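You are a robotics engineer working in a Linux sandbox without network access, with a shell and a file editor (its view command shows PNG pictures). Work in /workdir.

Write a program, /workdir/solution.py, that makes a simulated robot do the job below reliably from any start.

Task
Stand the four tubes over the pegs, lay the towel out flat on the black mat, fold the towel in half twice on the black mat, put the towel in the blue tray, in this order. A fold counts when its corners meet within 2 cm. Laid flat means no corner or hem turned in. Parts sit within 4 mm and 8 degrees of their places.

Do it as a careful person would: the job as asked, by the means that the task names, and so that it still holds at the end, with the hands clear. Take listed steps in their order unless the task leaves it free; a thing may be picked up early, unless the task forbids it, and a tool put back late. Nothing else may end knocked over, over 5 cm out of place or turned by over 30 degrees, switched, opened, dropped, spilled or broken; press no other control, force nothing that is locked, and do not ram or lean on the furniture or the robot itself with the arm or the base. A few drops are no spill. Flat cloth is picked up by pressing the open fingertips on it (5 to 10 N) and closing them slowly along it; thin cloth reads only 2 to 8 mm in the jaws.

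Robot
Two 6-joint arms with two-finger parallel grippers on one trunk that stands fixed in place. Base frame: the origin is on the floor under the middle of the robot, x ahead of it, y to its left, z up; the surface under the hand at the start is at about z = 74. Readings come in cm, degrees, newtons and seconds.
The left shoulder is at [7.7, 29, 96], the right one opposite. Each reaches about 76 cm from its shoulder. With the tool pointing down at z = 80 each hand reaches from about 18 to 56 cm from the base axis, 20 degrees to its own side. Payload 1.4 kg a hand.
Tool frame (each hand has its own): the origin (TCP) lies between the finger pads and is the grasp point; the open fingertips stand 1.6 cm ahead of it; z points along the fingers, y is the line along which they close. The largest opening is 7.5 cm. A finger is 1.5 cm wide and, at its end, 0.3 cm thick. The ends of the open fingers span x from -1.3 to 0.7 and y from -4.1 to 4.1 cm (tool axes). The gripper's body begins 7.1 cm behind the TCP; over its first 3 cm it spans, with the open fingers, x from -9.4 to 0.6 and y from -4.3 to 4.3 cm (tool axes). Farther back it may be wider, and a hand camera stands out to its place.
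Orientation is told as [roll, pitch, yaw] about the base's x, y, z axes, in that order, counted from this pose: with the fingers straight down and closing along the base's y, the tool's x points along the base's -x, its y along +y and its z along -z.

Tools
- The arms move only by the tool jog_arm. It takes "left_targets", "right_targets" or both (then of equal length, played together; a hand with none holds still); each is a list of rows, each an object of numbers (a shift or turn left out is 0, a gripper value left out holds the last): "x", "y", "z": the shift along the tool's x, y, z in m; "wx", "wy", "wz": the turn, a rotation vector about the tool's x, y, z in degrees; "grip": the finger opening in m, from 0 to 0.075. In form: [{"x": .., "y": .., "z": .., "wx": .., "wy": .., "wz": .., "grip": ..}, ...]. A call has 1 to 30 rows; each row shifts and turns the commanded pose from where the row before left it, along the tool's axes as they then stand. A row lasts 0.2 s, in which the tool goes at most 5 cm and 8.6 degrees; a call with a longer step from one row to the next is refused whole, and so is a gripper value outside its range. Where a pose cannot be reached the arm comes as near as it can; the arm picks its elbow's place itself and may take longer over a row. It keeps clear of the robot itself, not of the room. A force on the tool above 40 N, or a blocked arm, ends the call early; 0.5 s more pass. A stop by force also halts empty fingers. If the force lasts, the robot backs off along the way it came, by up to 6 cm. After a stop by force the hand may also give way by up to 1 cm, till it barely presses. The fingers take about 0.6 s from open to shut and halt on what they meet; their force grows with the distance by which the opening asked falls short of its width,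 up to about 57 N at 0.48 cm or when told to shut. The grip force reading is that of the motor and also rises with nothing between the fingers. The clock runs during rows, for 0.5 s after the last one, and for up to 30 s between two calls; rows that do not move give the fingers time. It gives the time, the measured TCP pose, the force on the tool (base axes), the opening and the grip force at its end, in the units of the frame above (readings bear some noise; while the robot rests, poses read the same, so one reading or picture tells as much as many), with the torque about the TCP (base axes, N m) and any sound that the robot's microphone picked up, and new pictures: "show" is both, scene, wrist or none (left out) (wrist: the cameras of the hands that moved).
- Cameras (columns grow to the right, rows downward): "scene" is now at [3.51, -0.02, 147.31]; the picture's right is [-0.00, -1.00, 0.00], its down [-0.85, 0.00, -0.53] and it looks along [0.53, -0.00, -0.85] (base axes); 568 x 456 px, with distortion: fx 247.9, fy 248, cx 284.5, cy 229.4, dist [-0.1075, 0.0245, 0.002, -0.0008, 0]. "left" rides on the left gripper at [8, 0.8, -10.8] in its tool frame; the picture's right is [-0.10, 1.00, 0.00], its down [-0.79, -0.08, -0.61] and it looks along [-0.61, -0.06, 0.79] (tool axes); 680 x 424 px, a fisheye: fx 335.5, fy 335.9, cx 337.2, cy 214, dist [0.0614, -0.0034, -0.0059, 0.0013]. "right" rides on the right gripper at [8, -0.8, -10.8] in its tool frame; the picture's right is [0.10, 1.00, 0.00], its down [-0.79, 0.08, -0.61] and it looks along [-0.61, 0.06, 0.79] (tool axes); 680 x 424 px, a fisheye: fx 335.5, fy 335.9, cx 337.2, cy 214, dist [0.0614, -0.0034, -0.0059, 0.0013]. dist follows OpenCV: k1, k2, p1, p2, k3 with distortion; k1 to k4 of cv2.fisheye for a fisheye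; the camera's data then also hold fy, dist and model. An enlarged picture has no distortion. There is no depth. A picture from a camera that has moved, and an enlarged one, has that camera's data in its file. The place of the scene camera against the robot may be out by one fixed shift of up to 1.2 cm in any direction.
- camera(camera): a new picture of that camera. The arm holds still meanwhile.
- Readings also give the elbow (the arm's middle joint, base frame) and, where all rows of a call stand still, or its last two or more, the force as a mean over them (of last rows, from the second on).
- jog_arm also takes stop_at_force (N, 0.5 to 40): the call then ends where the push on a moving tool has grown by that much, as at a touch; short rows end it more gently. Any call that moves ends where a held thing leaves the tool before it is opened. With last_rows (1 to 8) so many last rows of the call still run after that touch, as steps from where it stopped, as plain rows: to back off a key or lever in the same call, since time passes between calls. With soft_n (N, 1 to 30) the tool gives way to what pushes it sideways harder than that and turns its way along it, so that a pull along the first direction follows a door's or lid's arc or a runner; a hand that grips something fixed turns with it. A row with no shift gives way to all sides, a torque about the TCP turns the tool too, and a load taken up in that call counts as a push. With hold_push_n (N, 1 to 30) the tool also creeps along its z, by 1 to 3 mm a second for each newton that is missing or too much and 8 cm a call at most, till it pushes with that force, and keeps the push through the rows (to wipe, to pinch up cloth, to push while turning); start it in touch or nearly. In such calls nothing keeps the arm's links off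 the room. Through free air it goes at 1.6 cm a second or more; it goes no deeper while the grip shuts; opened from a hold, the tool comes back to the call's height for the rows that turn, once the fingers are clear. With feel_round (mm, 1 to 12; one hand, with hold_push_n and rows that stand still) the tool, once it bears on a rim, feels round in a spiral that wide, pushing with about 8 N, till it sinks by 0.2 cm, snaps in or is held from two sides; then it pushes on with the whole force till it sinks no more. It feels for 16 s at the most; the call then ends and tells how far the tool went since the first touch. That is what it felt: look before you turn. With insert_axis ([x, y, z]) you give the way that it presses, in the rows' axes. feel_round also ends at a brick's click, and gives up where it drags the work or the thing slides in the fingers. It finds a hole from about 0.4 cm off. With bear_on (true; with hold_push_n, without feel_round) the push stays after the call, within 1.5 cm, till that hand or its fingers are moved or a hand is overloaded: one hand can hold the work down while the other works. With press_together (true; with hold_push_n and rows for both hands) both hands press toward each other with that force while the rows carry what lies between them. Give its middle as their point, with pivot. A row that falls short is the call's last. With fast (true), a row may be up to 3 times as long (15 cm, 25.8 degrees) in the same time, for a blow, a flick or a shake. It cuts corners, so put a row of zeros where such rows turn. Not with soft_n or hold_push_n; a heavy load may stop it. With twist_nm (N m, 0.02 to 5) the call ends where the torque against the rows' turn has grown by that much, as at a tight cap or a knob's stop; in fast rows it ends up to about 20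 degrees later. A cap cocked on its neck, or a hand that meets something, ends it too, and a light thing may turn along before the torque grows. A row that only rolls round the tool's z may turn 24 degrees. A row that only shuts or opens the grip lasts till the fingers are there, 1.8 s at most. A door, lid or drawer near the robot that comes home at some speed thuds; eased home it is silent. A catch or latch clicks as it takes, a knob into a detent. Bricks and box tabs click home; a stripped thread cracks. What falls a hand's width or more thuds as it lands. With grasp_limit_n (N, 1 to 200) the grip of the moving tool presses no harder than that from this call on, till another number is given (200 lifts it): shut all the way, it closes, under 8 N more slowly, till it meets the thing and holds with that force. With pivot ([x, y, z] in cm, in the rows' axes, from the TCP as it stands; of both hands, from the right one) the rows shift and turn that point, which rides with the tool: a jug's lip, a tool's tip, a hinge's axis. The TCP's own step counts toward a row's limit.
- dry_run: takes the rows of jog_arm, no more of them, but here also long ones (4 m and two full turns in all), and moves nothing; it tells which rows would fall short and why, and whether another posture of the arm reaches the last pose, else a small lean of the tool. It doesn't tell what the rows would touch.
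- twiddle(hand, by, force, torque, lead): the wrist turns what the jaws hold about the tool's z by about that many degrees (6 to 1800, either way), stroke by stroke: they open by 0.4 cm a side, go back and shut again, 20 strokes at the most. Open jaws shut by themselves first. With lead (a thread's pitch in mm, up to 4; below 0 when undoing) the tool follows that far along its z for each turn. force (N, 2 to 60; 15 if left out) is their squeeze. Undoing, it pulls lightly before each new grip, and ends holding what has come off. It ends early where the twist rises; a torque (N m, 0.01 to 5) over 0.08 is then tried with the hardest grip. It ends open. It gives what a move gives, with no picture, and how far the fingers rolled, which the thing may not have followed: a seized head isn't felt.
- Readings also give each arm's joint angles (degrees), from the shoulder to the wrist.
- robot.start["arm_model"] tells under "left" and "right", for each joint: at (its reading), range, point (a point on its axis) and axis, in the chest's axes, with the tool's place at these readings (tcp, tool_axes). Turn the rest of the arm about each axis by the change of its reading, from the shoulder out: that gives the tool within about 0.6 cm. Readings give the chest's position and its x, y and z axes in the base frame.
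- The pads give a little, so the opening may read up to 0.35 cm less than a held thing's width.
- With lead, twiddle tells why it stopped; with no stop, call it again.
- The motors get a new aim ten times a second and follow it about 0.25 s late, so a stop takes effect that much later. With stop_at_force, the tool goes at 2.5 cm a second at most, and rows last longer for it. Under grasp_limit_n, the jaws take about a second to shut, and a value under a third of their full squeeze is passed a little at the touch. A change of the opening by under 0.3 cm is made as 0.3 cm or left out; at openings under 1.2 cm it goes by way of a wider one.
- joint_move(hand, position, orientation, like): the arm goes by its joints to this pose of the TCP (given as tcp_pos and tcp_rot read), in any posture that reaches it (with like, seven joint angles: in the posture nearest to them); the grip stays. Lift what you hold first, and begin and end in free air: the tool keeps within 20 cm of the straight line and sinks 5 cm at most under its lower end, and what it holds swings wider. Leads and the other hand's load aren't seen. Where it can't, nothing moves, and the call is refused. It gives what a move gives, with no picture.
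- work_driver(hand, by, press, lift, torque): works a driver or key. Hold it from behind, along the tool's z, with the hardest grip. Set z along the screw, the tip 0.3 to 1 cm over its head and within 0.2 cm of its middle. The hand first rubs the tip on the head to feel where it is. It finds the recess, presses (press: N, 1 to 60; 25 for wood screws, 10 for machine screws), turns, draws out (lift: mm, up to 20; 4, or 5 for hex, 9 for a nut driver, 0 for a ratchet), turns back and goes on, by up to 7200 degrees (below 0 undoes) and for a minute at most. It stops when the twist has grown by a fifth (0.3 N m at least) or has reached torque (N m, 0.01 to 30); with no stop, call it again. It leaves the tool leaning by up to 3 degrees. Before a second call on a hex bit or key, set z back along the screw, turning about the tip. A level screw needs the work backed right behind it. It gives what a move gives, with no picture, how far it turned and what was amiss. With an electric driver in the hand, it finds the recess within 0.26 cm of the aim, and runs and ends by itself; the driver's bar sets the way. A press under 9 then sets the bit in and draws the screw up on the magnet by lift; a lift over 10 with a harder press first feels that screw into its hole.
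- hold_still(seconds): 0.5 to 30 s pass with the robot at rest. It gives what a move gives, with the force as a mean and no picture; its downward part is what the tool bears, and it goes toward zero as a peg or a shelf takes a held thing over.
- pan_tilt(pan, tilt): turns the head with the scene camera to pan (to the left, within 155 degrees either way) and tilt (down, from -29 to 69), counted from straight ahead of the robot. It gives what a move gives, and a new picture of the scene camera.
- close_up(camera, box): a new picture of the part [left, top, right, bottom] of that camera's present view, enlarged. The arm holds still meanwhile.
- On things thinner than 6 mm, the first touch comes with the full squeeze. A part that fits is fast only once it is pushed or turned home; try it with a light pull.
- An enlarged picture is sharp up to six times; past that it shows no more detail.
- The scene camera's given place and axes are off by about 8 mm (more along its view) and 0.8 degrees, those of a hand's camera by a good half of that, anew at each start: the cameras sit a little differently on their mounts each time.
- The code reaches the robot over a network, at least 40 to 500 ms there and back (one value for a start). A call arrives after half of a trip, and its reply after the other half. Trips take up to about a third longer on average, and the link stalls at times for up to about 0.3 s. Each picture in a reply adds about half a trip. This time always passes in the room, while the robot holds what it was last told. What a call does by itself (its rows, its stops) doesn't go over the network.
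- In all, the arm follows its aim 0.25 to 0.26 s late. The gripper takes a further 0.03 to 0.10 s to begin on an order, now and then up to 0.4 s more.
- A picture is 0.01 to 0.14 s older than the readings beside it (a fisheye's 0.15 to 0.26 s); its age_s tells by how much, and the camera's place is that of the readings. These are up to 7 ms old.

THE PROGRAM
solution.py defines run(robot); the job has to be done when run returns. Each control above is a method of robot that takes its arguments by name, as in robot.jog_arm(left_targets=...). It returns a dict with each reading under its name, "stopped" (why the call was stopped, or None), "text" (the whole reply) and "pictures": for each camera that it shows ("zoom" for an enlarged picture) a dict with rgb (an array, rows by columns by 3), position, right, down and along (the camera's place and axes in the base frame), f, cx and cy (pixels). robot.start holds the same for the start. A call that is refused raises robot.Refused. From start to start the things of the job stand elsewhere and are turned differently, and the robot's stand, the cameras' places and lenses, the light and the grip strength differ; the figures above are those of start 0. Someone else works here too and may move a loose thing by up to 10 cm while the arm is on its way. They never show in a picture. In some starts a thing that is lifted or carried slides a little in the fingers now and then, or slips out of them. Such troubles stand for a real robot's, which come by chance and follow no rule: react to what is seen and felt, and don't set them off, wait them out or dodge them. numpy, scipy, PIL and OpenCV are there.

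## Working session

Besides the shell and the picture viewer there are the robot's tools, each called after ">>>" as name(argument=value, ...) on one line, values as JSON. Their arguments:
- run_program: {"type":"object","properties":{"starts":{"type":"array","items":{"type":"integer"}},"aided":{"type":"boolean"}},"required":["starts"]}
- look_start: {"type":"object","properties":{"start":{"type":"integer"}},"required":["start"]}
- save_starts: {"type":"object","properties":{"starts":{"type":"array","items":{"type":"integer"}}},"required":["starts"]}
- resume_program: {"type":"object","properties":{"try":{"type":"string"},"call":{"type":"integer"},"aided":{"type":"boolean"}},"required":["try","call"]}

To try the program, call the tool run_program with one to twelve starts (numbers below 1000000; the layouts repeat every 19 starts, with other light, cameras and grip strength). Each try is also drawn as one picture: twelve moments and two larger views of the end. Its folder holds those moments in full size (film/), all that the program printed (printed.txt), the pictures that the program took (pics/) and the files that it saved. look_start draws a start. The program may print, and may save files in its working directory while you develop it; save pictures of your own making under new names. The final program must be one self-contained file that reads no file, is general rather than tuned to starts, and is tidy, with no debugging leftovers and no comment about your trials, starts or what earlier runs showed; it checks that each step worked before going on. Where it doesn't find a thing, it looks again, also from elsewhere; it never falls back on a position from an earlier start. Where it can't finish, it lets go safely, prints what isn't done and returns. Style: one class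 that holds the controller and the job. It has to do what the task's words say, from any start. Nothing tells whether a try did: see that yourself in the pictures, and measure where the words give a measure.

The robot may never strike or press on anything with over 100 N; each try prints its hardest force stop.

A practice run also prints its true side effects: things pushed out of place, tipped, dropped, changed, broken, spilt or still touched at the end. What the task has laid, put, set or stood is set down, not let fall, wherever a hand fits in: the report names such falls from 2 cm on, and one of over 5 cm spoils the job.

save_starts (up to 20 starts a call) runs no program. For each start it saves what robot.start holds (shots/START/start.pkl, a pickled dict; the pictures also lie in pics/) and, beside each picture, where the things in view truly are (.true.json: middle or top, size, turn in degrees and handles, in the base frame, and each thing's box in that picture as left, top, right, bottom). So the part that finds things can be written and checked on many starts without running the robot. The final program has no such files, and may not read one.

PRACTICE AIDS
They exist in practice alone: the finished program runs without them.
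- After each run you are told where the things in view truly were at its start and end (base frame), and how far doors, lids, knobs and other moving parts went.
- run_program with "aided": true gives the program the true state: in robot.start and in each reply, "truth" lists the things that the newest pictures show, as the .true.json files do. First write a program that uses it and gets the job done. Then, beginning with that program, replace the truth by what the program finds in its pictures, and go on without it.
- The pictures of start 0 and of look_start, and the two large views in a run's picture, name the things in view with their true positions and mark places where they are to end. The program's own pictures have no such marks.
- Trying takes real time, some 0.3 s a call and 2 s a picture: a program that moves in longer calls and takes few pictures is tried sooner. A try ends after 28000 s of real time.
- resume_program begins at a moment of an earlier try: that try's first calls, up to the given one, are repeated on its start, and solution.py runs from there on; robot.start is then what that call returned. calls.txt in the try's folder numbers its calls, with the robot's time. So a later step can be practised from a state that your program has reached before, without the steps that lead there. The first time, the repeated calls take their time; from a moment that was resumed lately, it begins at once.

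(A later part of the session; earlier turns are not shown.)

```bash
cd /workdir; cat src/d_cam.py src/e_tubes_see.py src/f_tubes.py
```

```text
    # ------------------------------------------------------------------- cameras

    def look(self, camera, box=None):
        """A new picture, whole or of a box, with the camera's calibrated place."""
        if box is None:
            picture = self.call("camera", camera=camera)["pictures"][camera]
        else:
            picture = self.call("close_up", camera=camera, box=[int(v) for v in box])["pictures"]["zoom"]
        told = (np.array(picture["position"]), np.column_stack([picture[k] for k in ("right", "down", "along")]))
        view = dict(picture, camera=camera, told=told, joints=None if camera == "scene" else self.joints(camera))
        view["place"] = self.camera_place(view, self.scene_error if camera == "scene" else self.arm_error[camera])
        if camera not in self.gains:
            self.gains[camera] = GREY / self.own_grey(view)
        gains = self.gains[camera]
        view["rgb"] = np.minimum(picture["rgb"] * gains, 255 * gains.min()).astype(np.float32)  # glare stays white
        return view

    def own_grey(self, view):
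        """The colour that dark grey has in a whole picture: the robot's plate, or for a hand's camera the mat."""
        a, b, _, d = PLATE_TOP if view["camera"] == "scene" else self.mat_corners()
        u, v = self.every(*[np.linspace(0.15, 0.85, 30)] * 2)
        pixels = self.project(view, a + np.outer(u, b - a) + np.outer(v, d - a)).astype(int)
        columns, rows = pixels[((pixels >= 0) & (pixels < view["rgb"].shape[1::-1])).all(1)].T
        colours = cv2.blur(view["rgb"].astype(np.float32), (5, 5))[rows, columns] + 1
        return np.median(colours / colours[:, 1:2], axis=0) * np.median(colours[:, 1])

    def camera_place(self, view, error):
        p, frame = view["told"]
        if view["camera"] != "scene":
            read, read_frame = self.chain(view["camera"], view["joints"])[0]
            true, true_frame = self.true_pose(view["camera"], view["joints"], error)
            shift = true_frame @ read_frame.T
            p, frame = true + shift @ (p - read), shift @ frame
        return p + frame @ error[-6:-3], frame @ self.turn(error[-3:])

    @staticmethod
    def project(view, points):
        """Pixels of points."""
        local = (np.asarray(points, float) - view["place"][0]) @ view["place"][1]
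        x, y, z = np.moveaxis(local, -1, 0)
        k, model = view.get("dist"), view.get("model")
        if model == "fisheye":
            r = np.hypot(x, y) + 1e-9
            angle = np.arctan2(r, z)
            scale = angle * np.polyval([*k[::-1], 1], angle ** 2) / r
            x, y = x * scale, y * scale
        else:
            x, y = x / np.maximum(z, 1e-3), y / np.maximum(z, 1e-3)
        if model == "radial":
            r2 = x * x + y * y
            scale = np.polyval([k[4], k[1], k[0], 1], r2)
            x, y = (x * scale + 2 * k[2] * x * y + k[3] * (r2 + 2 * x * x),
                    y * scale + k[2] * (r2 + 2 * y * y) + 2 * k[3] * x * y)
        return np.stack([view["cx"] + view["f"] * x, view["cy"] + view.get("fy", view["f"]) * y], -1)

    def rays(self, view, pixels):
        """Directions of pixels, in the camera's own axes."""
        flat = np.asarray(pixels, float).reshape(-1, 1, 2)
        matrix = np.array([[view["f"], 0, view["cx"]], [0, view.get("fy", view["f"]), view["cy"]], [0, 0, 1.0]])
        undo = cv2.fisheye.undistortPoints if view.get("model") == "fisheye" else cv2.undistortPoints
        xy = undo(flat, matrix, np.array(view.get("dist", np.zeros(5)), float)).reshape(np.shape(pixels))
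        return self.unit(np.concatenate([xy, np.ones_like(xy[..., :1])], -1))

    def at_height(self, view, pixels, z):
        """The points at the height z that pixels show."""
        p, frame = view["place"]
        d = self.rays(view, pixels) @ frame.T
        return p + d * ((z - p[2]) / np.minimum(d[..., 2], -1e-3))[..., None]

    def close_look(self, view, points):
        """An enlarged picture, from the camera of a whole view, that takes in the points."""
        height, width = view["rgb"].shape[:2]
        pixels = self.project(view, points)
        middle = (pixels.min(0) + pixels.max(0)) / 2
        half = np.maximum(np.ptp(pixels, axis=0) / 2, 30)
        low, high = np.maximum(middle - half, 0), np.minimum(middle + half, [width, height])
        return self.look(view["camera"], [*low, *high])

    @staticmethod
    def tints(rgb, blur=1.0):
        """Brightness, and the log ratios of green to red and of green to blue."""
        r, g, b = np.moveaxis(cv2.GaussianBlur(np.maximum(rgb, 0), (0, 0), blur) + 4, -1, 0)
        return g, np.log(g / r), np.log(g / b)

    def table_and_grey(self, rgb):
        light, over_red, over_blue = self.tints(rgb)
        green = over_red + over_blue
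        table = (green > 0.24) & (over_red > 0.1) & (over_blue > 0.02)
        grey = (np.abs(green) < 0.16) & (np.abs(over_red - over_blue) < 0.3) & (light < 2.1 * GREY)
        return ndimage.binary_opening(table), ndimage.binary_opening(grey)

    def table_top(self, view):
        """Where a picture shows the table's green, and all that lies within its outline."""
        table = self.largest(self.table_and_grey(view["rgb"])[0])
        within = np.zeros(table.shape, np.uint8)
        if table.any():
            cv2.fillConvexPoly(within, cv2.convexHull(np.argwhere(table)[:, ::-1].copy()), 1)
        return table, within > 0

    # --------------------------------------------------------------- calibration

    def mat_corners(self, mat=None, grow=0.0):
        x, y, yaw, depth, width = self.mat if mat is None else mat
        signs = np.array([[1, -1, 0], [1, 1, 0], [-1, 1, 0], [-1, -1, 0]])
        return [x, y, MAT_Z] + (signs * [depth + grow, width + grow, 0]) @ self.turn([0, 0, yaw]).T

    def find_mat(self, view):
        """The mat is the largest dark patch that the table's green surrounds."""
        dark = self.table_and_grey(view["rgb"])[1] & self.table_top(view)[1]
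        patch = self.largest(ndimage.binary_opening(dark, iterations=4))
        if patch.sum() < 2000:
            return None
        points = self.at_height(view, np.argwhere(patch)[:, ::-1], MAT_Z)[:, :2].astype(np.float32)
        (x, y), size, yaw = cv2.minAreaRect(points)
        quarters = int(round(yaw / 90))
        return np.array([x, y, yaw - 90 * quarters, *np.roll(size, quarters) / 2])

    @staticmethod
    def largest(mask):
        labels, count = ndimage.label(mask)
        return labels == 1 + np.argmax(np.bincount(labels.ravel())[1:]) if count else mask

    def mat_edges(self, view):
        """Rays to the mat's edges in a picture, as a list of (edge's number, rays)."""
        table, grey = self.table_and_grey(view["rgb"])
        green = self.tints(view["rgb"])[0]
        slope = np.stack([cv2.Sobel(green, cv2.CV_32F, 1, 0), cv2.Sobel(green, cv2.CV_32F, 0, 1)], -1) / 8
        steep = np.linalg.norm(slope, axis=-1)
        usable = np.pad(np.ones(np.subtract(steep.shape, 14), np.uint8), 7)
        if view.get("model") == "fisheye":
            cv2.fillPoly(usable, [OWN_HAND], 0)
        rows, columns = np.nonzero(usable & (steep > 2))
        across = np.round(5 * self.unit(slope[rows, columns])).astype(int)
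        between = table[rows + across[:, 1], columns + across[:, 0]] & grey[rows - across[:, 1], columns - across[:, 0]]
        rows, columns = rows[between], columns[between]
        if len(rows) < 50:
            return []
        pixels, out, here = np.c_[columns, rows], self.unit(slope[rows, columns]), steep[rows, columns]
        before, after = (ndimage.map_coordinates(steep, (pixels + s * out).T[::-1], order=1) for s in (-1, 1))
        crest = (here > before) & (here >= after)
        pixels = (pixels + out * (0.5 * (before - after) / (before - 2 * here + after - 1e-6))[:, None])[crest]
        rays, outer = self.rays(view, pixels), self.rays(view, pixels + out[crest])
        corners = (self.mat_corners() - view["place"][0]) @ view["place"][1]
        inward = self.unit(np.cross(np.roll(corners, -1, 0), corners))
        within = (rays @ inward.T > -0.17).all(1)
        found, dice = [], np.random.default_rng(0)
        for edge, normal in enumerate(inward):
            mine = rays[within & (np.abs(rays @ normal) < 0.17) & (self.unit(outer - rays) @ normal < -0.85)]
            if len(mine) < 40:
                continue
            planes = self.unit(np.cross(*mine[dice.integers(len(mine), size=(2, 150))]))
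            hits = (np.abs(planes @ mine.T) * view["f"] < 0.7) & (np.abs(planes @ normal) > 0.98)[:, None]
            mine = mine[hits[hits.sum(1).argmax()]]
            if len(mine) >= 40:
                _, along, plane = np.linalg.svd(mine, full_matrices=False)[2]
                ends = mine[np.argsort(mine @ along)[[len(mine) // 8, -len(mine) // 8]]]
                found.append((edge, ends - np.outer(ends @ plane, plane)))
        return found

    def sight_mat(self, view):
        edges = self.mat_edges(view)
        self.sightings.append(({k: view[k] for k in ("camera", "told", "joints")}, edges))
        return len(edges)

    def adjust(self):
        """Fit the mat and the errors of arms and cameras to all sightings of the mat's edges."""
        size = len(ARM_DOUBT)
        doubt = np.r_[ARM_DOUBT, ARM_DOUBT, SCENE_DOUBT]

        def split(x):
            return {"left": x[:size], "right": x[size:2 * size], "scene": x[2 * size:-5]}, x[-5:]

        def misses(x):
            errors, mat = split(x)
            corners, out = self.mat_corners(mat), []
            for view, edges in self.sightings:
                p, frame = self.camera_place(view, errors[view["camera"]])
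                sides = np.roll(corners, -1, 0) - corners
                facing = np.cross(sides, p - corners)[:, 2:] < 0  # there the mat's foot is seen
                normals = self.unit(np.cross(corners - facing * UP * (MAT_Z - TABLE_Z) - p, sides)) @ frame
                noise = 0.0005 if view["camera"] == "scene" else 0.004
                out += [rays @ normals[edge] / noise for edge, rays in edges]
            out = np.concatenate(out)
            return np.r_[out / (1 + (out / 3) ** 2) ** 0.25, x[:-5] / doubt, (mat - self.mat) / 5]

        start = np.r_[self.arm_error["left"], self.arm_error["right"], self.scene_error, self.mat]
        errors, self.mat = split(least_squares(misses, start, method="lm", ftol=1e-4).x)
        self.scene_error = errors.pop("scene")
        self.arm_error = errors

    def calibrate(self):
        """Show the mat to every camera from several postures and fit the robot's errors to it."""
        for hand in HANDS:
            self.take_over(hand, self.joints_for(hand, self.parked(hand)))
        for pan in (0, 10, -10):
            self.call("pan_tilt", pan=pan, tilt=58)
            self.call("hold_still", seconds=0.5)
            self.overview = self.look("scene")
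            self.mat = self.find_mat(self.overview)
            if self.mat is not None:
                break
        else:
            raise Unfinished("the mat was not found")
        self.sight_mat(self.close_look(self.overview, self.mat_corners(grow=3)))
        for hand, side in zip(HANDS, (1, -1)):
            for dx, dy, z, heading, lean, tip in CALIBRATION:
                p = np.array([max(self.mat[0] + dx, 24), self.mat[1] + side * dy, TABLE_Z + z])
                pose = p, self.axes(-side * heading, lean, -side * tip)
                if self.room(hand, pose) > 0.7:
                    with contextlib.suppress(Blocked):
                        self.sweep({hand: pose}, grip=7.5)
                        self.call("hold_still", seconds=0.5)
                        self.sight_mat(self.look(hand))
            self.park(hand)
        self.adjust()
        self.overview["place"] = self.camera_place(self.overview, self.scene_error)
        green = np.argwhere(self.table_top(self.overview)[0])[:, ::-1]
        self.wall = np.percentile(self.at_height(self.overview, green, TABLE_Z)[:, 1], 99.8)


    # ------------------------------------------------------------ seeing the tubes

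    def hull(self, view, profile, foot, axis=UP):
        """Pixels on the rings (height, radius) of a round thing."""
        ring = self.level(np.arange(0, 360, 10)) @ Rotation.align_vectors([axis], [UP])[0].as_matrix().T
        return self.project(view, (foot + profile[:, :1, None] * axis + profile[:, 1:, None] * ring).reshape(-1, 3))

    def amber(self, view):
        """How much more amber than blue each pixel is."""
        _, over_red, over_blue = self.tints(view["rgb"])
        return over_blue - over_red

    def fit_round(self, view, shade, profile, foot, axis, doubt):
        """Fit a round thing to the edges at which a shade falls off: its foot, its axis and how much of it was seen.

        doubt tells how far off its position and its two tilts may be.
        """
        square = Rotation.align_vectors([axis], [UP])[0].as_matrix()

        def placed(x):
            return foot + x[:3], square @ self.turn([*x[3:], 0]) @ UP

        per_cm, x = view["f"] / self.length(foot - view["place"][0]), np.zeros(5)
        colours = np.sqrt(np.moveaxis(cv2.GaussianBlur(view["rgb"], (0, 0), 1), -1, 0) / GREY)
        for reach in (1.2, 0.6, 0.3, 0.15, 0.1):
            pixels = self.hull(view, profile, *placed(x))
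            order = cv2.convexHull(pixels.astype(np.float32), returnPoints=False).ravel()
            sides = np.diff(pixels[np.r_[order, order[0]]], axis=0)
            way = np.r_[0, np.cumsum(self.length(sides))]
            side, part = np.divmod(np.interp(np.arange(100) / 100 * way[-1], way, np.arange(len(way))), 1)
            side = side.astype(int)
            out = self.unit(sides[side]) @ [[0, -1], [1, 0]]

            def rim(x):
                corners = self.hull(view, profile, *placed(x))[order]
                return corners[side] + part[:, None] * (np.roll(corners, -1, 0) - corners)[side]

            steps = np.arange(-reach, reach, 0.02) * per_cm
            lines = rim(x)[:, None] + steps[:, None] * out[:, None]
            values = [ndimage.map_coordinates(image, lines.T[::-1], order=1, cval=np.nan).T for image in (shade, *colours)]
            fall, *changes = np.nan_to_num(-ndimage.gaussian_filter1d(values, 1.5, order=1, mode="nearest"))
            if reach < 0.5:
                fall = np.linalg.norm(changes, axis=0) * np.linspace(0.7, 1.3, len(steps))
            edges, seen = lines[np.arange(100), fall.argmax(1)], fall.max(1) > min(0.025, 0.6 * np.median(fall.max(1)))

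            def misses(x):
                miss = ((rim(x) - edges) * out).sum(1)[seen] / per_cm / (reach / 4)
                return np.r_[0.25 * miss / (1 + miss ** 2) ** 0.35, x / doubt]

            x = least_squares(misses, x, method="lm", ftol=1e-4).x
        return *placed(x), np.mean(seen & (np.abs(((rim(x) - edges) * out).sum(1)) < 0.04 * per_cm))

    def fit_tube(self, view, foot, axis=UP, doubt=(1, 1, 0.01, 0.01, 0.01)):
        """Foot, axis and share seen of a tube that is near the given place, or None if there is none."""
        amber = self.amber(view)
        foot, axis, seen = self.fit_round(view, np.clip(amber, 0, 1.3), TUBE, foot, axis, doubt)
        return (foot, axis, seen) if self.share(view, amber > 0.6, foot + np.outer(range(1, 7), axis)) > 0.3 else None

    def fit_peg(self, view, foot, doubt=(1, 1, 0.01, 0.01, 0.01), reach=0.0):
        """The foot of a free peg that is near the given place, sought that far around; None if there is none."""
        blue = -self.amber(view)
        shifts = np.stack(self.every(*[np.arange(-reach, reach + 0.1, 0.2)] * 2, [0]), -1)
        body = (np.linspace(0.2, 3.3, 6)[:, None, None] * UP + 0.6 * self.level(np.arange(0, 360, 60))).reshape(-1, 3)
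        foot = foot + shifts[np.argmax(self.share(view, blue > 0.5, foot + shifts[:, None] + body) - 0.03 * self.length(shifts))]
        foot = self.fit_round(view, np.clip(blue, -0.2, 1), PEG, foot, UP, doubt)[0]
        return foot if self.share(view, blue > 0.5, foot + np.outer([1.3, 2, 2.6, 3.2], UP)) > 0.45 else None

    def find_pegs(self, view):
        """The feet of the four pegs, told from the drainer's white base; none if that is not seen."""
        light, over_red, over_blue = self.tints(view["rgb"])
        table, around = self.table_top(view)
        white = (light > 1.3 * np.median(light[table])) & (np.abs(over_red) < 0.1) & (np.abs(over_blue) < 0.17)
        base = self.largest(ndimage.binary_opening(white & around, iterations=2))
        if not base.any():
            return []
        points = self.at_height(view, np.argwhere(base)[:, ::-1], BASE_Z - 0.4)[:, :2].astype(np.float32)
        middle, size, yaw = cv2.minAreaRect(points)
        if not 10 < min(size) <= max(size) < 14.5:
            return []
        return list([*middle, BASE_Z] + PEG_SPACING / np.sqrt(2) * self.level(yaw + np.arange(45, 360, 90)))

    def share(self, view, mask, points):
        """Which share of sets of points a mask covers."""
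        pixels = np.moveaxis(self.project(view, points), -1, 0)[::-1]
        return ndimage.map_coordinates(mask.astype(np.float32), pixels, order=1).mean(-1)

    def see_tubes(self):
        """A new look at the bench: the free pegs, and the feet of the tubes that stand on the table."""
        x, y = self.every(np.arange(17, 82, 0.3), self.mat[1] - np.arange(8, 47, 0.3))
        grid = np.c_[x, y, np.full(len(x), TABLE_Z)]
        view = self.close_look(self.overview, np.r_[grid, grid + 8 * UP])
        amber, (_, over_red, over_blue) = self.amber(view), self.tints(view["rgb"])
        brown = ndimage.binary_closing((over_red < -0.22) & (amber > 0.7), iterations=2)
        glass = np.where(brown, 1, np.where(amber > 0.12, 0.45, -1))
        inner = (np.arange(0.8, 6, 1)[:, None, None] * UP + 0.7 * self.level(np.arange(0, 360, 60))).reshape(-1, 3)
        spots, free, tubes, self.obstacles = self.find_pegs(view), [], [], []

        def explain(foot):
            foot = (self.fit_tube(view, foot) or [foot])[0]
            hull = cv2.convexHull(self.hull(view, TUBE + [0, 0.15], foot).astype(np.int32))
            cv2.fillConvexPoly(glass, hull, 0.4)
            self.obstacles.append((*foot[:2], TUBE[0, 1], foot[2] + TUBE[-1, 0]))
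            return foot

        for spot in spots:
            foot = self.fit_peg(view, spot)
            if foot is not None:
                free.append(foot)
                self.obstacles.append((*foot[:2], PEG[0, 1], BASE_Z + PEG[-1, 0]))
            elif self.share(view, brown, spot + inner[6:]) > 0.5:
                explain(spot)
        covered = len(self.obstacles) - len(free)
        grid = grid[self.share(view, brown, grid[:, None] + 2 * UP) * self.share(view, self.table_top(view)[1], grid[:, None]) > 0]
        for _ in range(4 if len(grid) else 0):
            beyond = self.share(view, glass, grid[:, None] + np.outer([-2.8, 9.3], UP))
            score = self.share(view, glass, grid[:, None] + inner) - 0.05 * beyond
            if score.max() > 0.56:
                tubes.append(explain(grid[score.argmax()]))
        return dict(covered=covered, pegs=free, tubes=tubes, view=view, glass=glass)

    # ---------------------------------------------------------- handling the tubes

    def tube_grip(self, hand, tube, peg):
        """How to hold a tube so that there is room both where it stands and at its peg.

        Gives a cost, how high the tube is gripped, and the tool's axes at both places.
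        """
        height, lean, heading = np.meshgrid((3.8, 4.5, 5.2), range(-30, 61, 5), range(-120, 121, 10), indexing="ij")
        frames, costs = self.axes(heading, lean), []
        for foot in (tube, peg):
            bearing, low = self.bearing(hand, foot), foot + height[..., None] * UP
            room = np.minimum(self.room(hand, (low, frames)), self.room(hand, (low + 6 * UP + 0.5 * self.level(bearing), frames)))
            costs.append(0.1 * np.abs(heading - bearing) + 0.15 * np.abs(lean - 25) + 3 * height + 20 * np.maximum(ROOM - room, 0))
        total = costs[0].min(-1) + costs[1].min(-1)
        best = np.unravel_index(total.argmin(), total.shape)
        return total[best], height[best][0], *(frames[best][cost[best].argmin()] for cost in costs)

    def wrist_look(self, hand, foot, height):
        """An enlarged picture, from the hand, of what stands that high on a point."""
        return self.close_look(self.look(hand), foot + np.stack(self.every((-2.5, 2.5), (-2.5, 2.5), (-0.5, height)), -1))

    def holds_tube(self, hand):
        return abs(self.now[hand + "_width"] - 2 * TUBE[0, 1]) < 0.5

    def held_tube(self, hand):
        """Foot and axis of the tube in the hand."""
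        p, frame = self.pose(hand)
        return p + frame @ self.tube[0], frame @ self.tube[1]

    def note_tube(self, hand, foot, axis):
        p, frame = self.pose(hand)
        self.tube = (foot - p) @ frame, axis @ frame

    def review_tube(self, hand, view):
        """See how the tube sits in the fingers now: it may have slid or swung."""
        (p, frame), (foot, axis), fits = self.pose(hand), self.tube, []
        for slid, swung in ((0, 0), (1.2, 0), (2.4, 0), (-1.2, 0), (0, 13), (0, 26), (0, -13), (0, -26)):
            axes = frame @ self.about(1, swung)
            fit = self.fit_tube(view, p + axes @ (foot - slid * axis), axes @ axis, (0.3, 0.3, 1, 2, 2))
            if fit is not None:
                fits.append((fit[2] - 0.04 * bool(slid) - 0.08 * bool(swung), *fit[:2]))
        if fits:
            self.note_tube(hand, *max(fits, key=lambda fit: fit[0])[1:])

    def upright(self, foot, frame):
        """The pose, near the given axes, that stands the held tube on a point."""
        frame = Rotation.align_vectors([UP], [frame @ self.tube[1]])[0].as_matrix() @ frame
        return foot - frame @ self.tube[0], frame

    def take_tube(self, hand, foot, height, frame):
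        """Look at a tube from the hand and grip it; True if it is then held."""
        self.sweep({hand: (foot + 15 * UP, frame)}, grip=5)
        self.move(hand, (foot + 11 * UP, frame))
        fit = self.fit_tube(self.wrist_look(hand, foot, 7), foot, doubt=(0.5, 0.5, 0.5, 0.01, 0.01))
        if fit is None or fit[2] < 0.2:
            return False
        for above, step in ((9, 2), (height, 1.2)):
            self.move(hand, (fit[0] + above * UP, frame), step=step)
            self.settle(hand)
        self.grip({hand: 0})
        self.note_tube(hand, fit[0], UP)
        self.tube[0][1] = 0
        return self.holds_tube(hand)

    def carry_tube(self, hand, foot, frame):
        """Lift the held tube over all that stands on the table and bring it above a point."""
        top = max(obstacle[3] for obstacle in self.obstacles) + 3.5
        self.move(hand, self.upright(np.r_[self.held_tube(hand)[0][:2], top], self.aim(hand)[1]), step=2)
        self.sweep({hand: self.upright(np.r_[foot[:2], top], frame)})
        self.call("hold_still", seconds=0.5)
        if not self.holds_tube(hand):
            raise Blocked("the tube slipped out of the fingers")
        self.review_tube(hand, self.wrist_look(hand, self.held_tube(hand)[0] - 2 * UP, 9))

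    def seat_tube(self, hand, peg, frame):
        """Line the held tube up with a peg and lower it; True if the peg is then well inside it."""
        lean = np.degrees(np.arcsin(-frame[2, 0]))
        in_sight = np.interp(lean, (40, 58), (6, 4.8)) * UP + np.interp(lean, (-25, 20), (4, 0)) * np.cross(frame[:, 1], UP)
        circling = 0.4 * self.level(np.arange(16) * 45) + np.linspace(2.8, 1.3, 16)[:, None] * UP
        for _ in range(3):
            self.move(hand, self.upright(peg + in_sight, frame), step=1.2)
            self.settle(hand, within=0.3)
            view = self.wrist_look(hand, peg, 14)
            peg = self.fit_peg(view, peg, (1, 1, 0.4, 0.01, 0.01), 2)
            if peg is None:
                return False
            self.review_tube(hand, view)
            aim = peg - PEG_BIAS * self.unit(peg - view["place"][0])
            self.move(hand, self.upright(aim + 4.5 * UP, frame), step=0.6)
            self.settle(hand, within=0.15)
            self.move(hand, *(self.upright(aim + shift, frame) for shift in (2.8 * UP, *circling, UP, -0.5 * UP)), step=0.6)
            self.review_tube(hand, self.wrist_look(hand, peg, 9))
            off = self.held_tube(hand)[0] - peg
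            if off[2] < 2.2 and self.length(off[:2]) < 1.2:
                return True
            self.move(hand, self.upright(peg + 5 * UP, frame), step=1.2)
        return False

    def leave_tube(self, hand):
        """Open the fingers and take them up off the tube."""
        p, frame = self.aim(hand)
        self.grip({hand: 4.2})
        self.move(hand, (p + 7 * UP, frame), step=1.5)
        self.tube = None

    def move_tube(self, hand, tube, peg, height, taking, setting):
        """Stand a tube over a peg, or, failing that, back where it was."""
        try:
            if self.take_tube(hand, tube, height, taking):
                self.carry_tube(hand, peg, setting)
                if self.seat_tube(hand, peg, setting):
                    self.leave_tube(hand)
        except Blocked as trouble:
            print("with a tube:", trouble)
        if self.holds_tube(hand):
            self.carry_tube(hand, tube, taking)
            self.move(hand, self.upright(tube + 2 * UP, taking), step=2)
            self.move(hand, self.upright(tube - 0.5 * UP, taking), step=0.7)
        if self.tube is not None:
            self.leave_tube(hand)

    def draw_drainer(self, hand, peg, tubes):
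        """Draw the drainer a little toward the arm by its nearest peg, but not into a tube."""
        _, height, frame, _ = self.tube_grip(hand, peg - 2 * UP, peg - 2 * UP)
        p = peg + (height - 2) * UP
        way = np.clip(self.length(peg - tubes).min() - 6.5, 0, 3.5) * self.level(self.bearing(hand, peg))
        self.sweep({hand: (p + 9 * UP, frame)}, grip=4.2)
        self.move(hand, (p + 4 * UP, frame), (p, frame), step=1.2)
        self.grip({hand: 0})
        self.move(hand, (p - way, frame), step=0.5)
        self.leave_tube(hand)

    def stand_tubes(self, hand="right"):
        """Put tubes on the pegs, the farthest peg first, till all four are seen to be covered."""
        self.squeeze([hand], 40)
        drawn = False
        for _ in range(12):
            self.park(hand)
            bench = self.see_tubes()
            if bench["covered"] < 4 and not (bench["pegs"] and bench["tubes"]):
                p, frame = self.parked(hand)
                self.sweep({hand: (p - 12 * LEFT, frame)})
                self.call("hold_still", seconds=0.5)
                bench = self.see_tubes()
            if bench["covered"] == 4:
                self.squeeze([hand], 200)
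                return
            if not (bench["pegs"] and bench["tubes"]):
                continue
            pegs = sorted(bench["pegs"], key=lambda peg: self.length(peg - ARM_BASE[hand]))
            elbow = self.joints_for(hand, (pegs[-1] + 9 * UP, self.axes(self.bearing(hand, pegs[-1]), 55)))[2]
            if elbow < JOINT_LOW[2] + 6 and not drawn:
                self.draw_drainer(hand, pegs[0], bench["tubes"])
                drawn = True
                continue
            grips = [(*self.tube_grip(hand, tube, pegs[-1]), tube) for tube in bench["tubes"]]
            _, *grip, tube = min(grips, key=lambda grip: grip[0] - 0.05 * grip[-1][0])
            self.move_tube(hand, tube, pegs[-1], *grip)
        raise Unfinished("not all of the tubes stand over pegs")
```

```bash
cd /workdir; cat src/g_cloth_see.py
```

```text
    # ------------------------------------------------------------ seeing the towel

    def plan_view(self, view, middle, half, z=MAT_Z):
        """A picture laid onto the level z as seen from above: rows along x, columns along y."""
        x, y = (middle[i] + np.arange(-half[i], half[i], CELL) for i in (0, 1))
        grid = np.stack([*np.meshgrid(x, y, indexing="ij"), np.full((len(x), len(y)), z)], -1)
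        rgb = cv2.remap(view["rgb"], self.project(view, grid).astype(np.float32), None, cv2.INTER_CUBIC)
        return rgb, grid

    def cloth(self, rgb, dark):
        """Where a picture in which the mat is that dark shows the towel's white or red, and how red it is."""
        light, over_red, over_blue = self.tints(rgb, 0.8)
        pale = (light > 1.8 * dark) & (over_red + over_blue < 0.22) & (over_blue > -0.2) & (over_red < 0.12)
        red = (over_red < -0.15) & (over_blue < 0.25) & (light * np.exp(-over_red) > 1.4 * dark)
        cloth = ndimage.binary_fill_holes(ndimage.binary_closing(ndimage.binary_opening(pale | red), iterations=2))
        white = np.percentile(-over_red[cloth], 30) if cloth.any() else 0
        return cloth, np.where(cloth, -over_red - white, 0)

    @staticmethod
    def sample(plan, image, points):
        """The values that an image of a plan view has at points."""
        cells = (np.asarray(points)[..., :2] - plan["grid"][0, 0, :2]) / CELL
        return ndimage.map_coordinates(image, np.moveaxis(cells, -1, 0), order=1, output=float, cval=-9)

    def towel_plan(self, view, middle, half, z, dark=None):
        """The towel, lying at about the height z, as seen from above; dark is the mat's brightness, if it is not in view."""
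        rgb, grid = self.plan_view(view, middle, half, z)
        cloth, red = self.cloth(rgb, dark or np.percentile(rgb[50:-50, 50:-50, 1], 20) + 4)
        for x, y, *_ in self.obstacles:
            cloth &= self.length(grid[..., :2] - [x, y]) > 5.5
        cloth = self.largest(cloth)
        inside = CELL * (ndimage.distance_transform_edt(cloth) - ndimage.distance_transform_edt(~cloth))
        plan = dict(rgb=rgb, grid=grid, cloth=cloth, red=red * cloth, inside=inside, area=cloth.sum() * CELL ** 2)
        return dict(plan, crossings=self.crossings(plan))

    def crossings(self, plan):
        """The crossings of the red stripes: each one's point and the directions of its two stripes."""
        red = ndimage.gaussian_filter(plan["red"], 0.15 / CELL)
        peaks = (red == ndimage.maximum_filter(red, round(1.5 / CELL))) & (red > 0.45)
        headings = np.arange(0, 180, 3)
        arms = np.r_[-1.5:-0.6:0.2, 0.7:1.6:0.2][:, None, None] * self.level(headings)
        square = np.abs(np.abs(headings[:, None] - headings) - 90)
        found = []
        for point in plan["grid"][peaks]:
            stripe = np.minimum(self.sample(plan, plan["red"], point + arms), 0.3).mean(0)
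            pair = np.argmax(np.where(square < 35, stripe[:, None] + stripe - 2e-5 * square ** 2, -1))
            found.append((point, self.level(headings[list(divmod(pair, len(headings)))])))
        return found

    def hems(self, plan, point, directions):
        """How far the cloth goes on from a point in some directions; 9 where that is more than a check."""
        steps = np.arange(0, CHECK, 0.05)
        outside = self.sample(plan, plan["inside"], point + steps[:, None, None] * directions) < 0
        return np.where(outside.any(0), steps[outside.argmax(0)], 9)

    def corners(self, plan):
        """The towel's corners that lie open on the mat, told from the ends of folds by their stripes.

        Each has its tip, the directions of its two edges, a doubt, and how much of the tip is missing.
        """
        found = []
        for (point, stripes), signs in itertools.product(plan["crossings"], itertools.product((1, -1), repeat=2)):
            edges = stripes * np.array(signs)[:, None]
            hems = self.hems(plan, point, -edges)
            tip = point - hems @ edges
            rim = self.sample(plan, plan["inside"], tip + np.arange(1, 6)[:, None, None] * edges)
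            missing = -self.sample(plan, plan["inside"], [tip])[0]
            doubt = (3 * np.abs(hems - np.clip(hems, *HEM)).sum() + 2 * max(3.6 - hems.sum(), 0)
                     + 2 * abs(edges[0] @ edges[1]) + 3 * np.minimum(np.abs(rim), 1).mean() + max(missing, 0))
            if doubt < 3:
                found.append(dict(tip=tip, edges=edges, doubt=doubt, missing=missing))
        found.sort(key=lambda corner: corner["doubt"])
        return [corner for i, corner in enumerate(found)
                if all(self.length(corner["tip"] - better["tip"]) > 2 for better in found[:i])]

    def margins(self, plan):
        """How far the outermost stripes of the spread towel are from its SIDES."""
        hems = np.array([self.hems(plan, point, SIDES) for point, _ in plan["crossings"]]).reshape(-1, 4)
        return np.array([np.median(side[side < HEM[1] + 0.6]) if (side < HEM[1] + 0.6).any() else 0 for side in hems.T])

    def top_corner(self, plan, outward, margins):
        """Where a corner of the uppermost layer would lie if it were pressed flat, and how much of that was seen.

        outward are the directions out over its two edges, and margins those of these edges.  Each of the
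        four crossings that are nearest to the corner tells where it is.
        """
        checks, weights = np.array([[0, 0], [1, 0], [0, 1], [1, 1]]), np.array([0.55, 0.18, 0.18, 0.09])
        tips = []
        for point, stripes in plan["crossings"]:
            along = outward @ stripes.T
            ways = self.unit((stripes * np.sign(along)[..., None])[[0, 1], np.abs(along).argmax(1)] + outward)
            tips.append(point * [1, 1, 0] + MAT_Z * UP + (margins + CHECK * checks - 0.1) @ ways)
        tips, weights = np.reshape(tips, (-1, 3)), np.tile(weights, len(tips))
        votes = weights * (self.length(tips[:, None] - tips) < 1.6)
        seen = votes.sum(1)
        tips = votes @ tips / seen[:, None]
        likely = ((votes > 0).sum(1) > 1) & (self.sample(plan, plan["inside"], tips) > np.where(seen > 0.5, -2.3, -1.8))
        if not likely.any():
            return np.full(3, np.nan), 0
        best = np.argmax(np.where(likely, tips @ outward.sum(0) + 2.5 * seen, -np.inf))
        return tips[best], seen[best]

    def farthest(self, plan, direction):
        """The towel's farthest point in a direction, told like a corner."""
        points = plan["grid"][plan["cloth"]]
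        tip = points[np.argmax(points @ direction)]
        inward = self.heading(points[self.length(points - tip) < 3.5].mean(0) - tip)
        return dict(tip=tip, edges=self.level(inward + np.array([45, -45])), doubt=4, missing=0)

    def tips(self, plan):
        """The open corners, and the other points that stick out."""
        found = list(plan["corners"])
        for direction in self.level(np.arange(0, 360, 45)):
            tip = self.farthest(plan, direction)
            if all(self.length(tip["tip"] - known["tip"]) > 4 for known in found):
                found.append(tip)
        return found

    def see_towel(self, z=MAT_Z + 0.3):
        """A new look at the mat and the table beyond it: their plan view, with the towel's open corners."""
        middle, half = self.mat[:2] + [3, 0], self.mat[3:] + [6, 2.5]
        view = self.close_look(self.overview, [*middle, z] + np.stack(self.every((-1, 1), (-1, 1), [0]), -1) * [*half, 0])
        plan = self.towel_plan(view, middle, half, z)
        return dict(plan, corners=self.corners(plan))

    def spread(self, plan):
        """If the towel lies open and square to the mat: its CORNERS, how much of each tip is missing, and its margins."""
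        if plan["area"] < 0.95 * AREA:
            return None
        margins = self.margins(plan)
        corners = np.array([self.top_corner(plan, SIDES[sides], margins[sides])[0] for sides in CORNERS])
        sides = np.r_[corners[::2, 1] - corners[1::2, 1] - TOWEL[0], corners[2:, 0] - corners[:2, 0] - TOWEL[1]]
        if not np.all(np.abs(sides) < 1.5):
            return None
        return dict(corners=corners, missing=-self.sample(plan, plan["inside"], corners), margins=margins, area=plan["area"])

    def well_placed(self, towel, leeway):
        """Whether the open towel lies on the mat and in reach.

        It is a little out of square, and should lean to the right: the second fold takes that back.
        """
        corners = towel["corners"]
        off_mat = np.abs((corners[:, :2] - self.mat[:2]) @ self.about(2, self.mat[2])[:2, :2]) - self.mat[3:]
        lean = (corners[2:] - corners[:2]).mean(0) @ self.unit((corners[::2] - corners[1::2]).sum(0))
        in_reach = 27 - leeway < corners[:, 0].min() and corners[:, 0].max() < 58.3 + leeway / 2
        return off_mat.max() < -0.3 and in_reach and lean < 0.2 + leeway ** 2

    def lies_flat(self, towel, leeway):
        """Whether no corner or hem of the open towel is turned in."""
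        return (towel["missing"] - [0.8, 0.8, 0.6, 0.6]).max() < 0.3 * leeway and towel["area"] > (0.98 - 0.01 * leeway) * AREA

    def heap_in(self, view):
        """The middle of the heaped towel, known by its red stripes; None if a picture does not show it."""
        rgb, grid = self.plan_view(view, self.mat[:2] + [5, 13], (24, 37), TABLE_Z + 2.5)
        stripes = ndimage.binary_opening(self.cloth(rgb, GREY)[1] > 0.1) & (grid[..., 1] < self.wall)
        patch = self.largest(ndimage.distance_transform_edt(~stripes) < 2.5 / CELL) & stripes
        return np.percentile(grid[patch], (2, 98), axis=0).mean(0) if patch.sum() * CELL ** 2 > 12 else None

    def find_heap(self):
        """Look for the towel all over the table, with the left arm out of the way in one way after another."""
        table = np.stack(self.every(self.mat[0] + np.array([-20, 30]), self.mat[1] + np.array([-25, 50]), [TABLE_Z]), -1)
        for shift in ([0, 4, 10], [8, -30, 6], [0, 0, 0]):
            heap = self.heap_in(self.close_look(self.overview, table))
            if heap is not None:
                return heap
            self.sweep({"left": (self.parked("left")[0] + shift, self.parked("left")[1])})
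        raise Unfinished("the towel was not found")

    def fit_tray(self, view):
        """The middle of the tray's floor and the direction of its length; None if too little of its blue is seen."""
        rgb, grid = (image[::3, ::3] for image in self.plan_view(view, (45, self.mat[1] + 5), (35, 55), TRAY_RIM))
        signs = (self.tints(rgb)[2] < -0.25).astype(np.float32) - self.table_and_grey(rgb)[0]
        patch, fits = np.stack(np.meshgrid(*[np.arange(-18, 18.1, 3 * CELL)] * 2, indexing="ij"), -1), []
        for heading in range(0, 180, 2):
            out = (np.abs(patch @ self.about(2, heading)[:2, :2]) - TRAY - 0.3).max(-1)
            score = cv2.filter2D(signs, -1, np.where(out < 0, 1.0, -1.0 * (out < 1.5)), borderType=cv2.BORDER_CONSTANT)
            fits.append((score.max() * (3 * CELL) ** 2, heading, grid.reshape(-1, 3)[score.argmax()]))
        score, heading, middle = max(fits, key=lambda fit: fit[0])
        return (np.r_[middle[:2], TRAY_FLOOR], self.level(heading)) if score > 150 else None

    def find_tray(self):
        """Look for the tray from the head, then from the left hand, till it is seen."""
        tray = self.fit_tray(self.look("scene"))
        for x in (30, 42):
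            if tray is None:
                self.sweep({"left": (np.array([x, self.mat[1] + 25, TABLE_Z + 24]), self.axes())}, grip=7.5)
                self.call("hold_still", seconds=0.5)
                tray = self.fit_tray(self.look("left")) or self.fit_tray(self.look("scene"))
        if tray is None:
            raise Unfinished("the tray was not found")
        return tray

    def see_from_hand(self, hand, middle, half, z):
        """The plan view of the towel about a point, as a hand's camera sees it from above."""
        spot = np.r_[middle[:2], TABLE_Z + 17]
        self.sweep({hand: self.easy(hand, spot, self.axes(), self.axes())}, grip=7.5)
        self.call("hold_still", seconds=0.5)
        return self.towel_plan(self.look(hand), middle, half, z, GREY)
```

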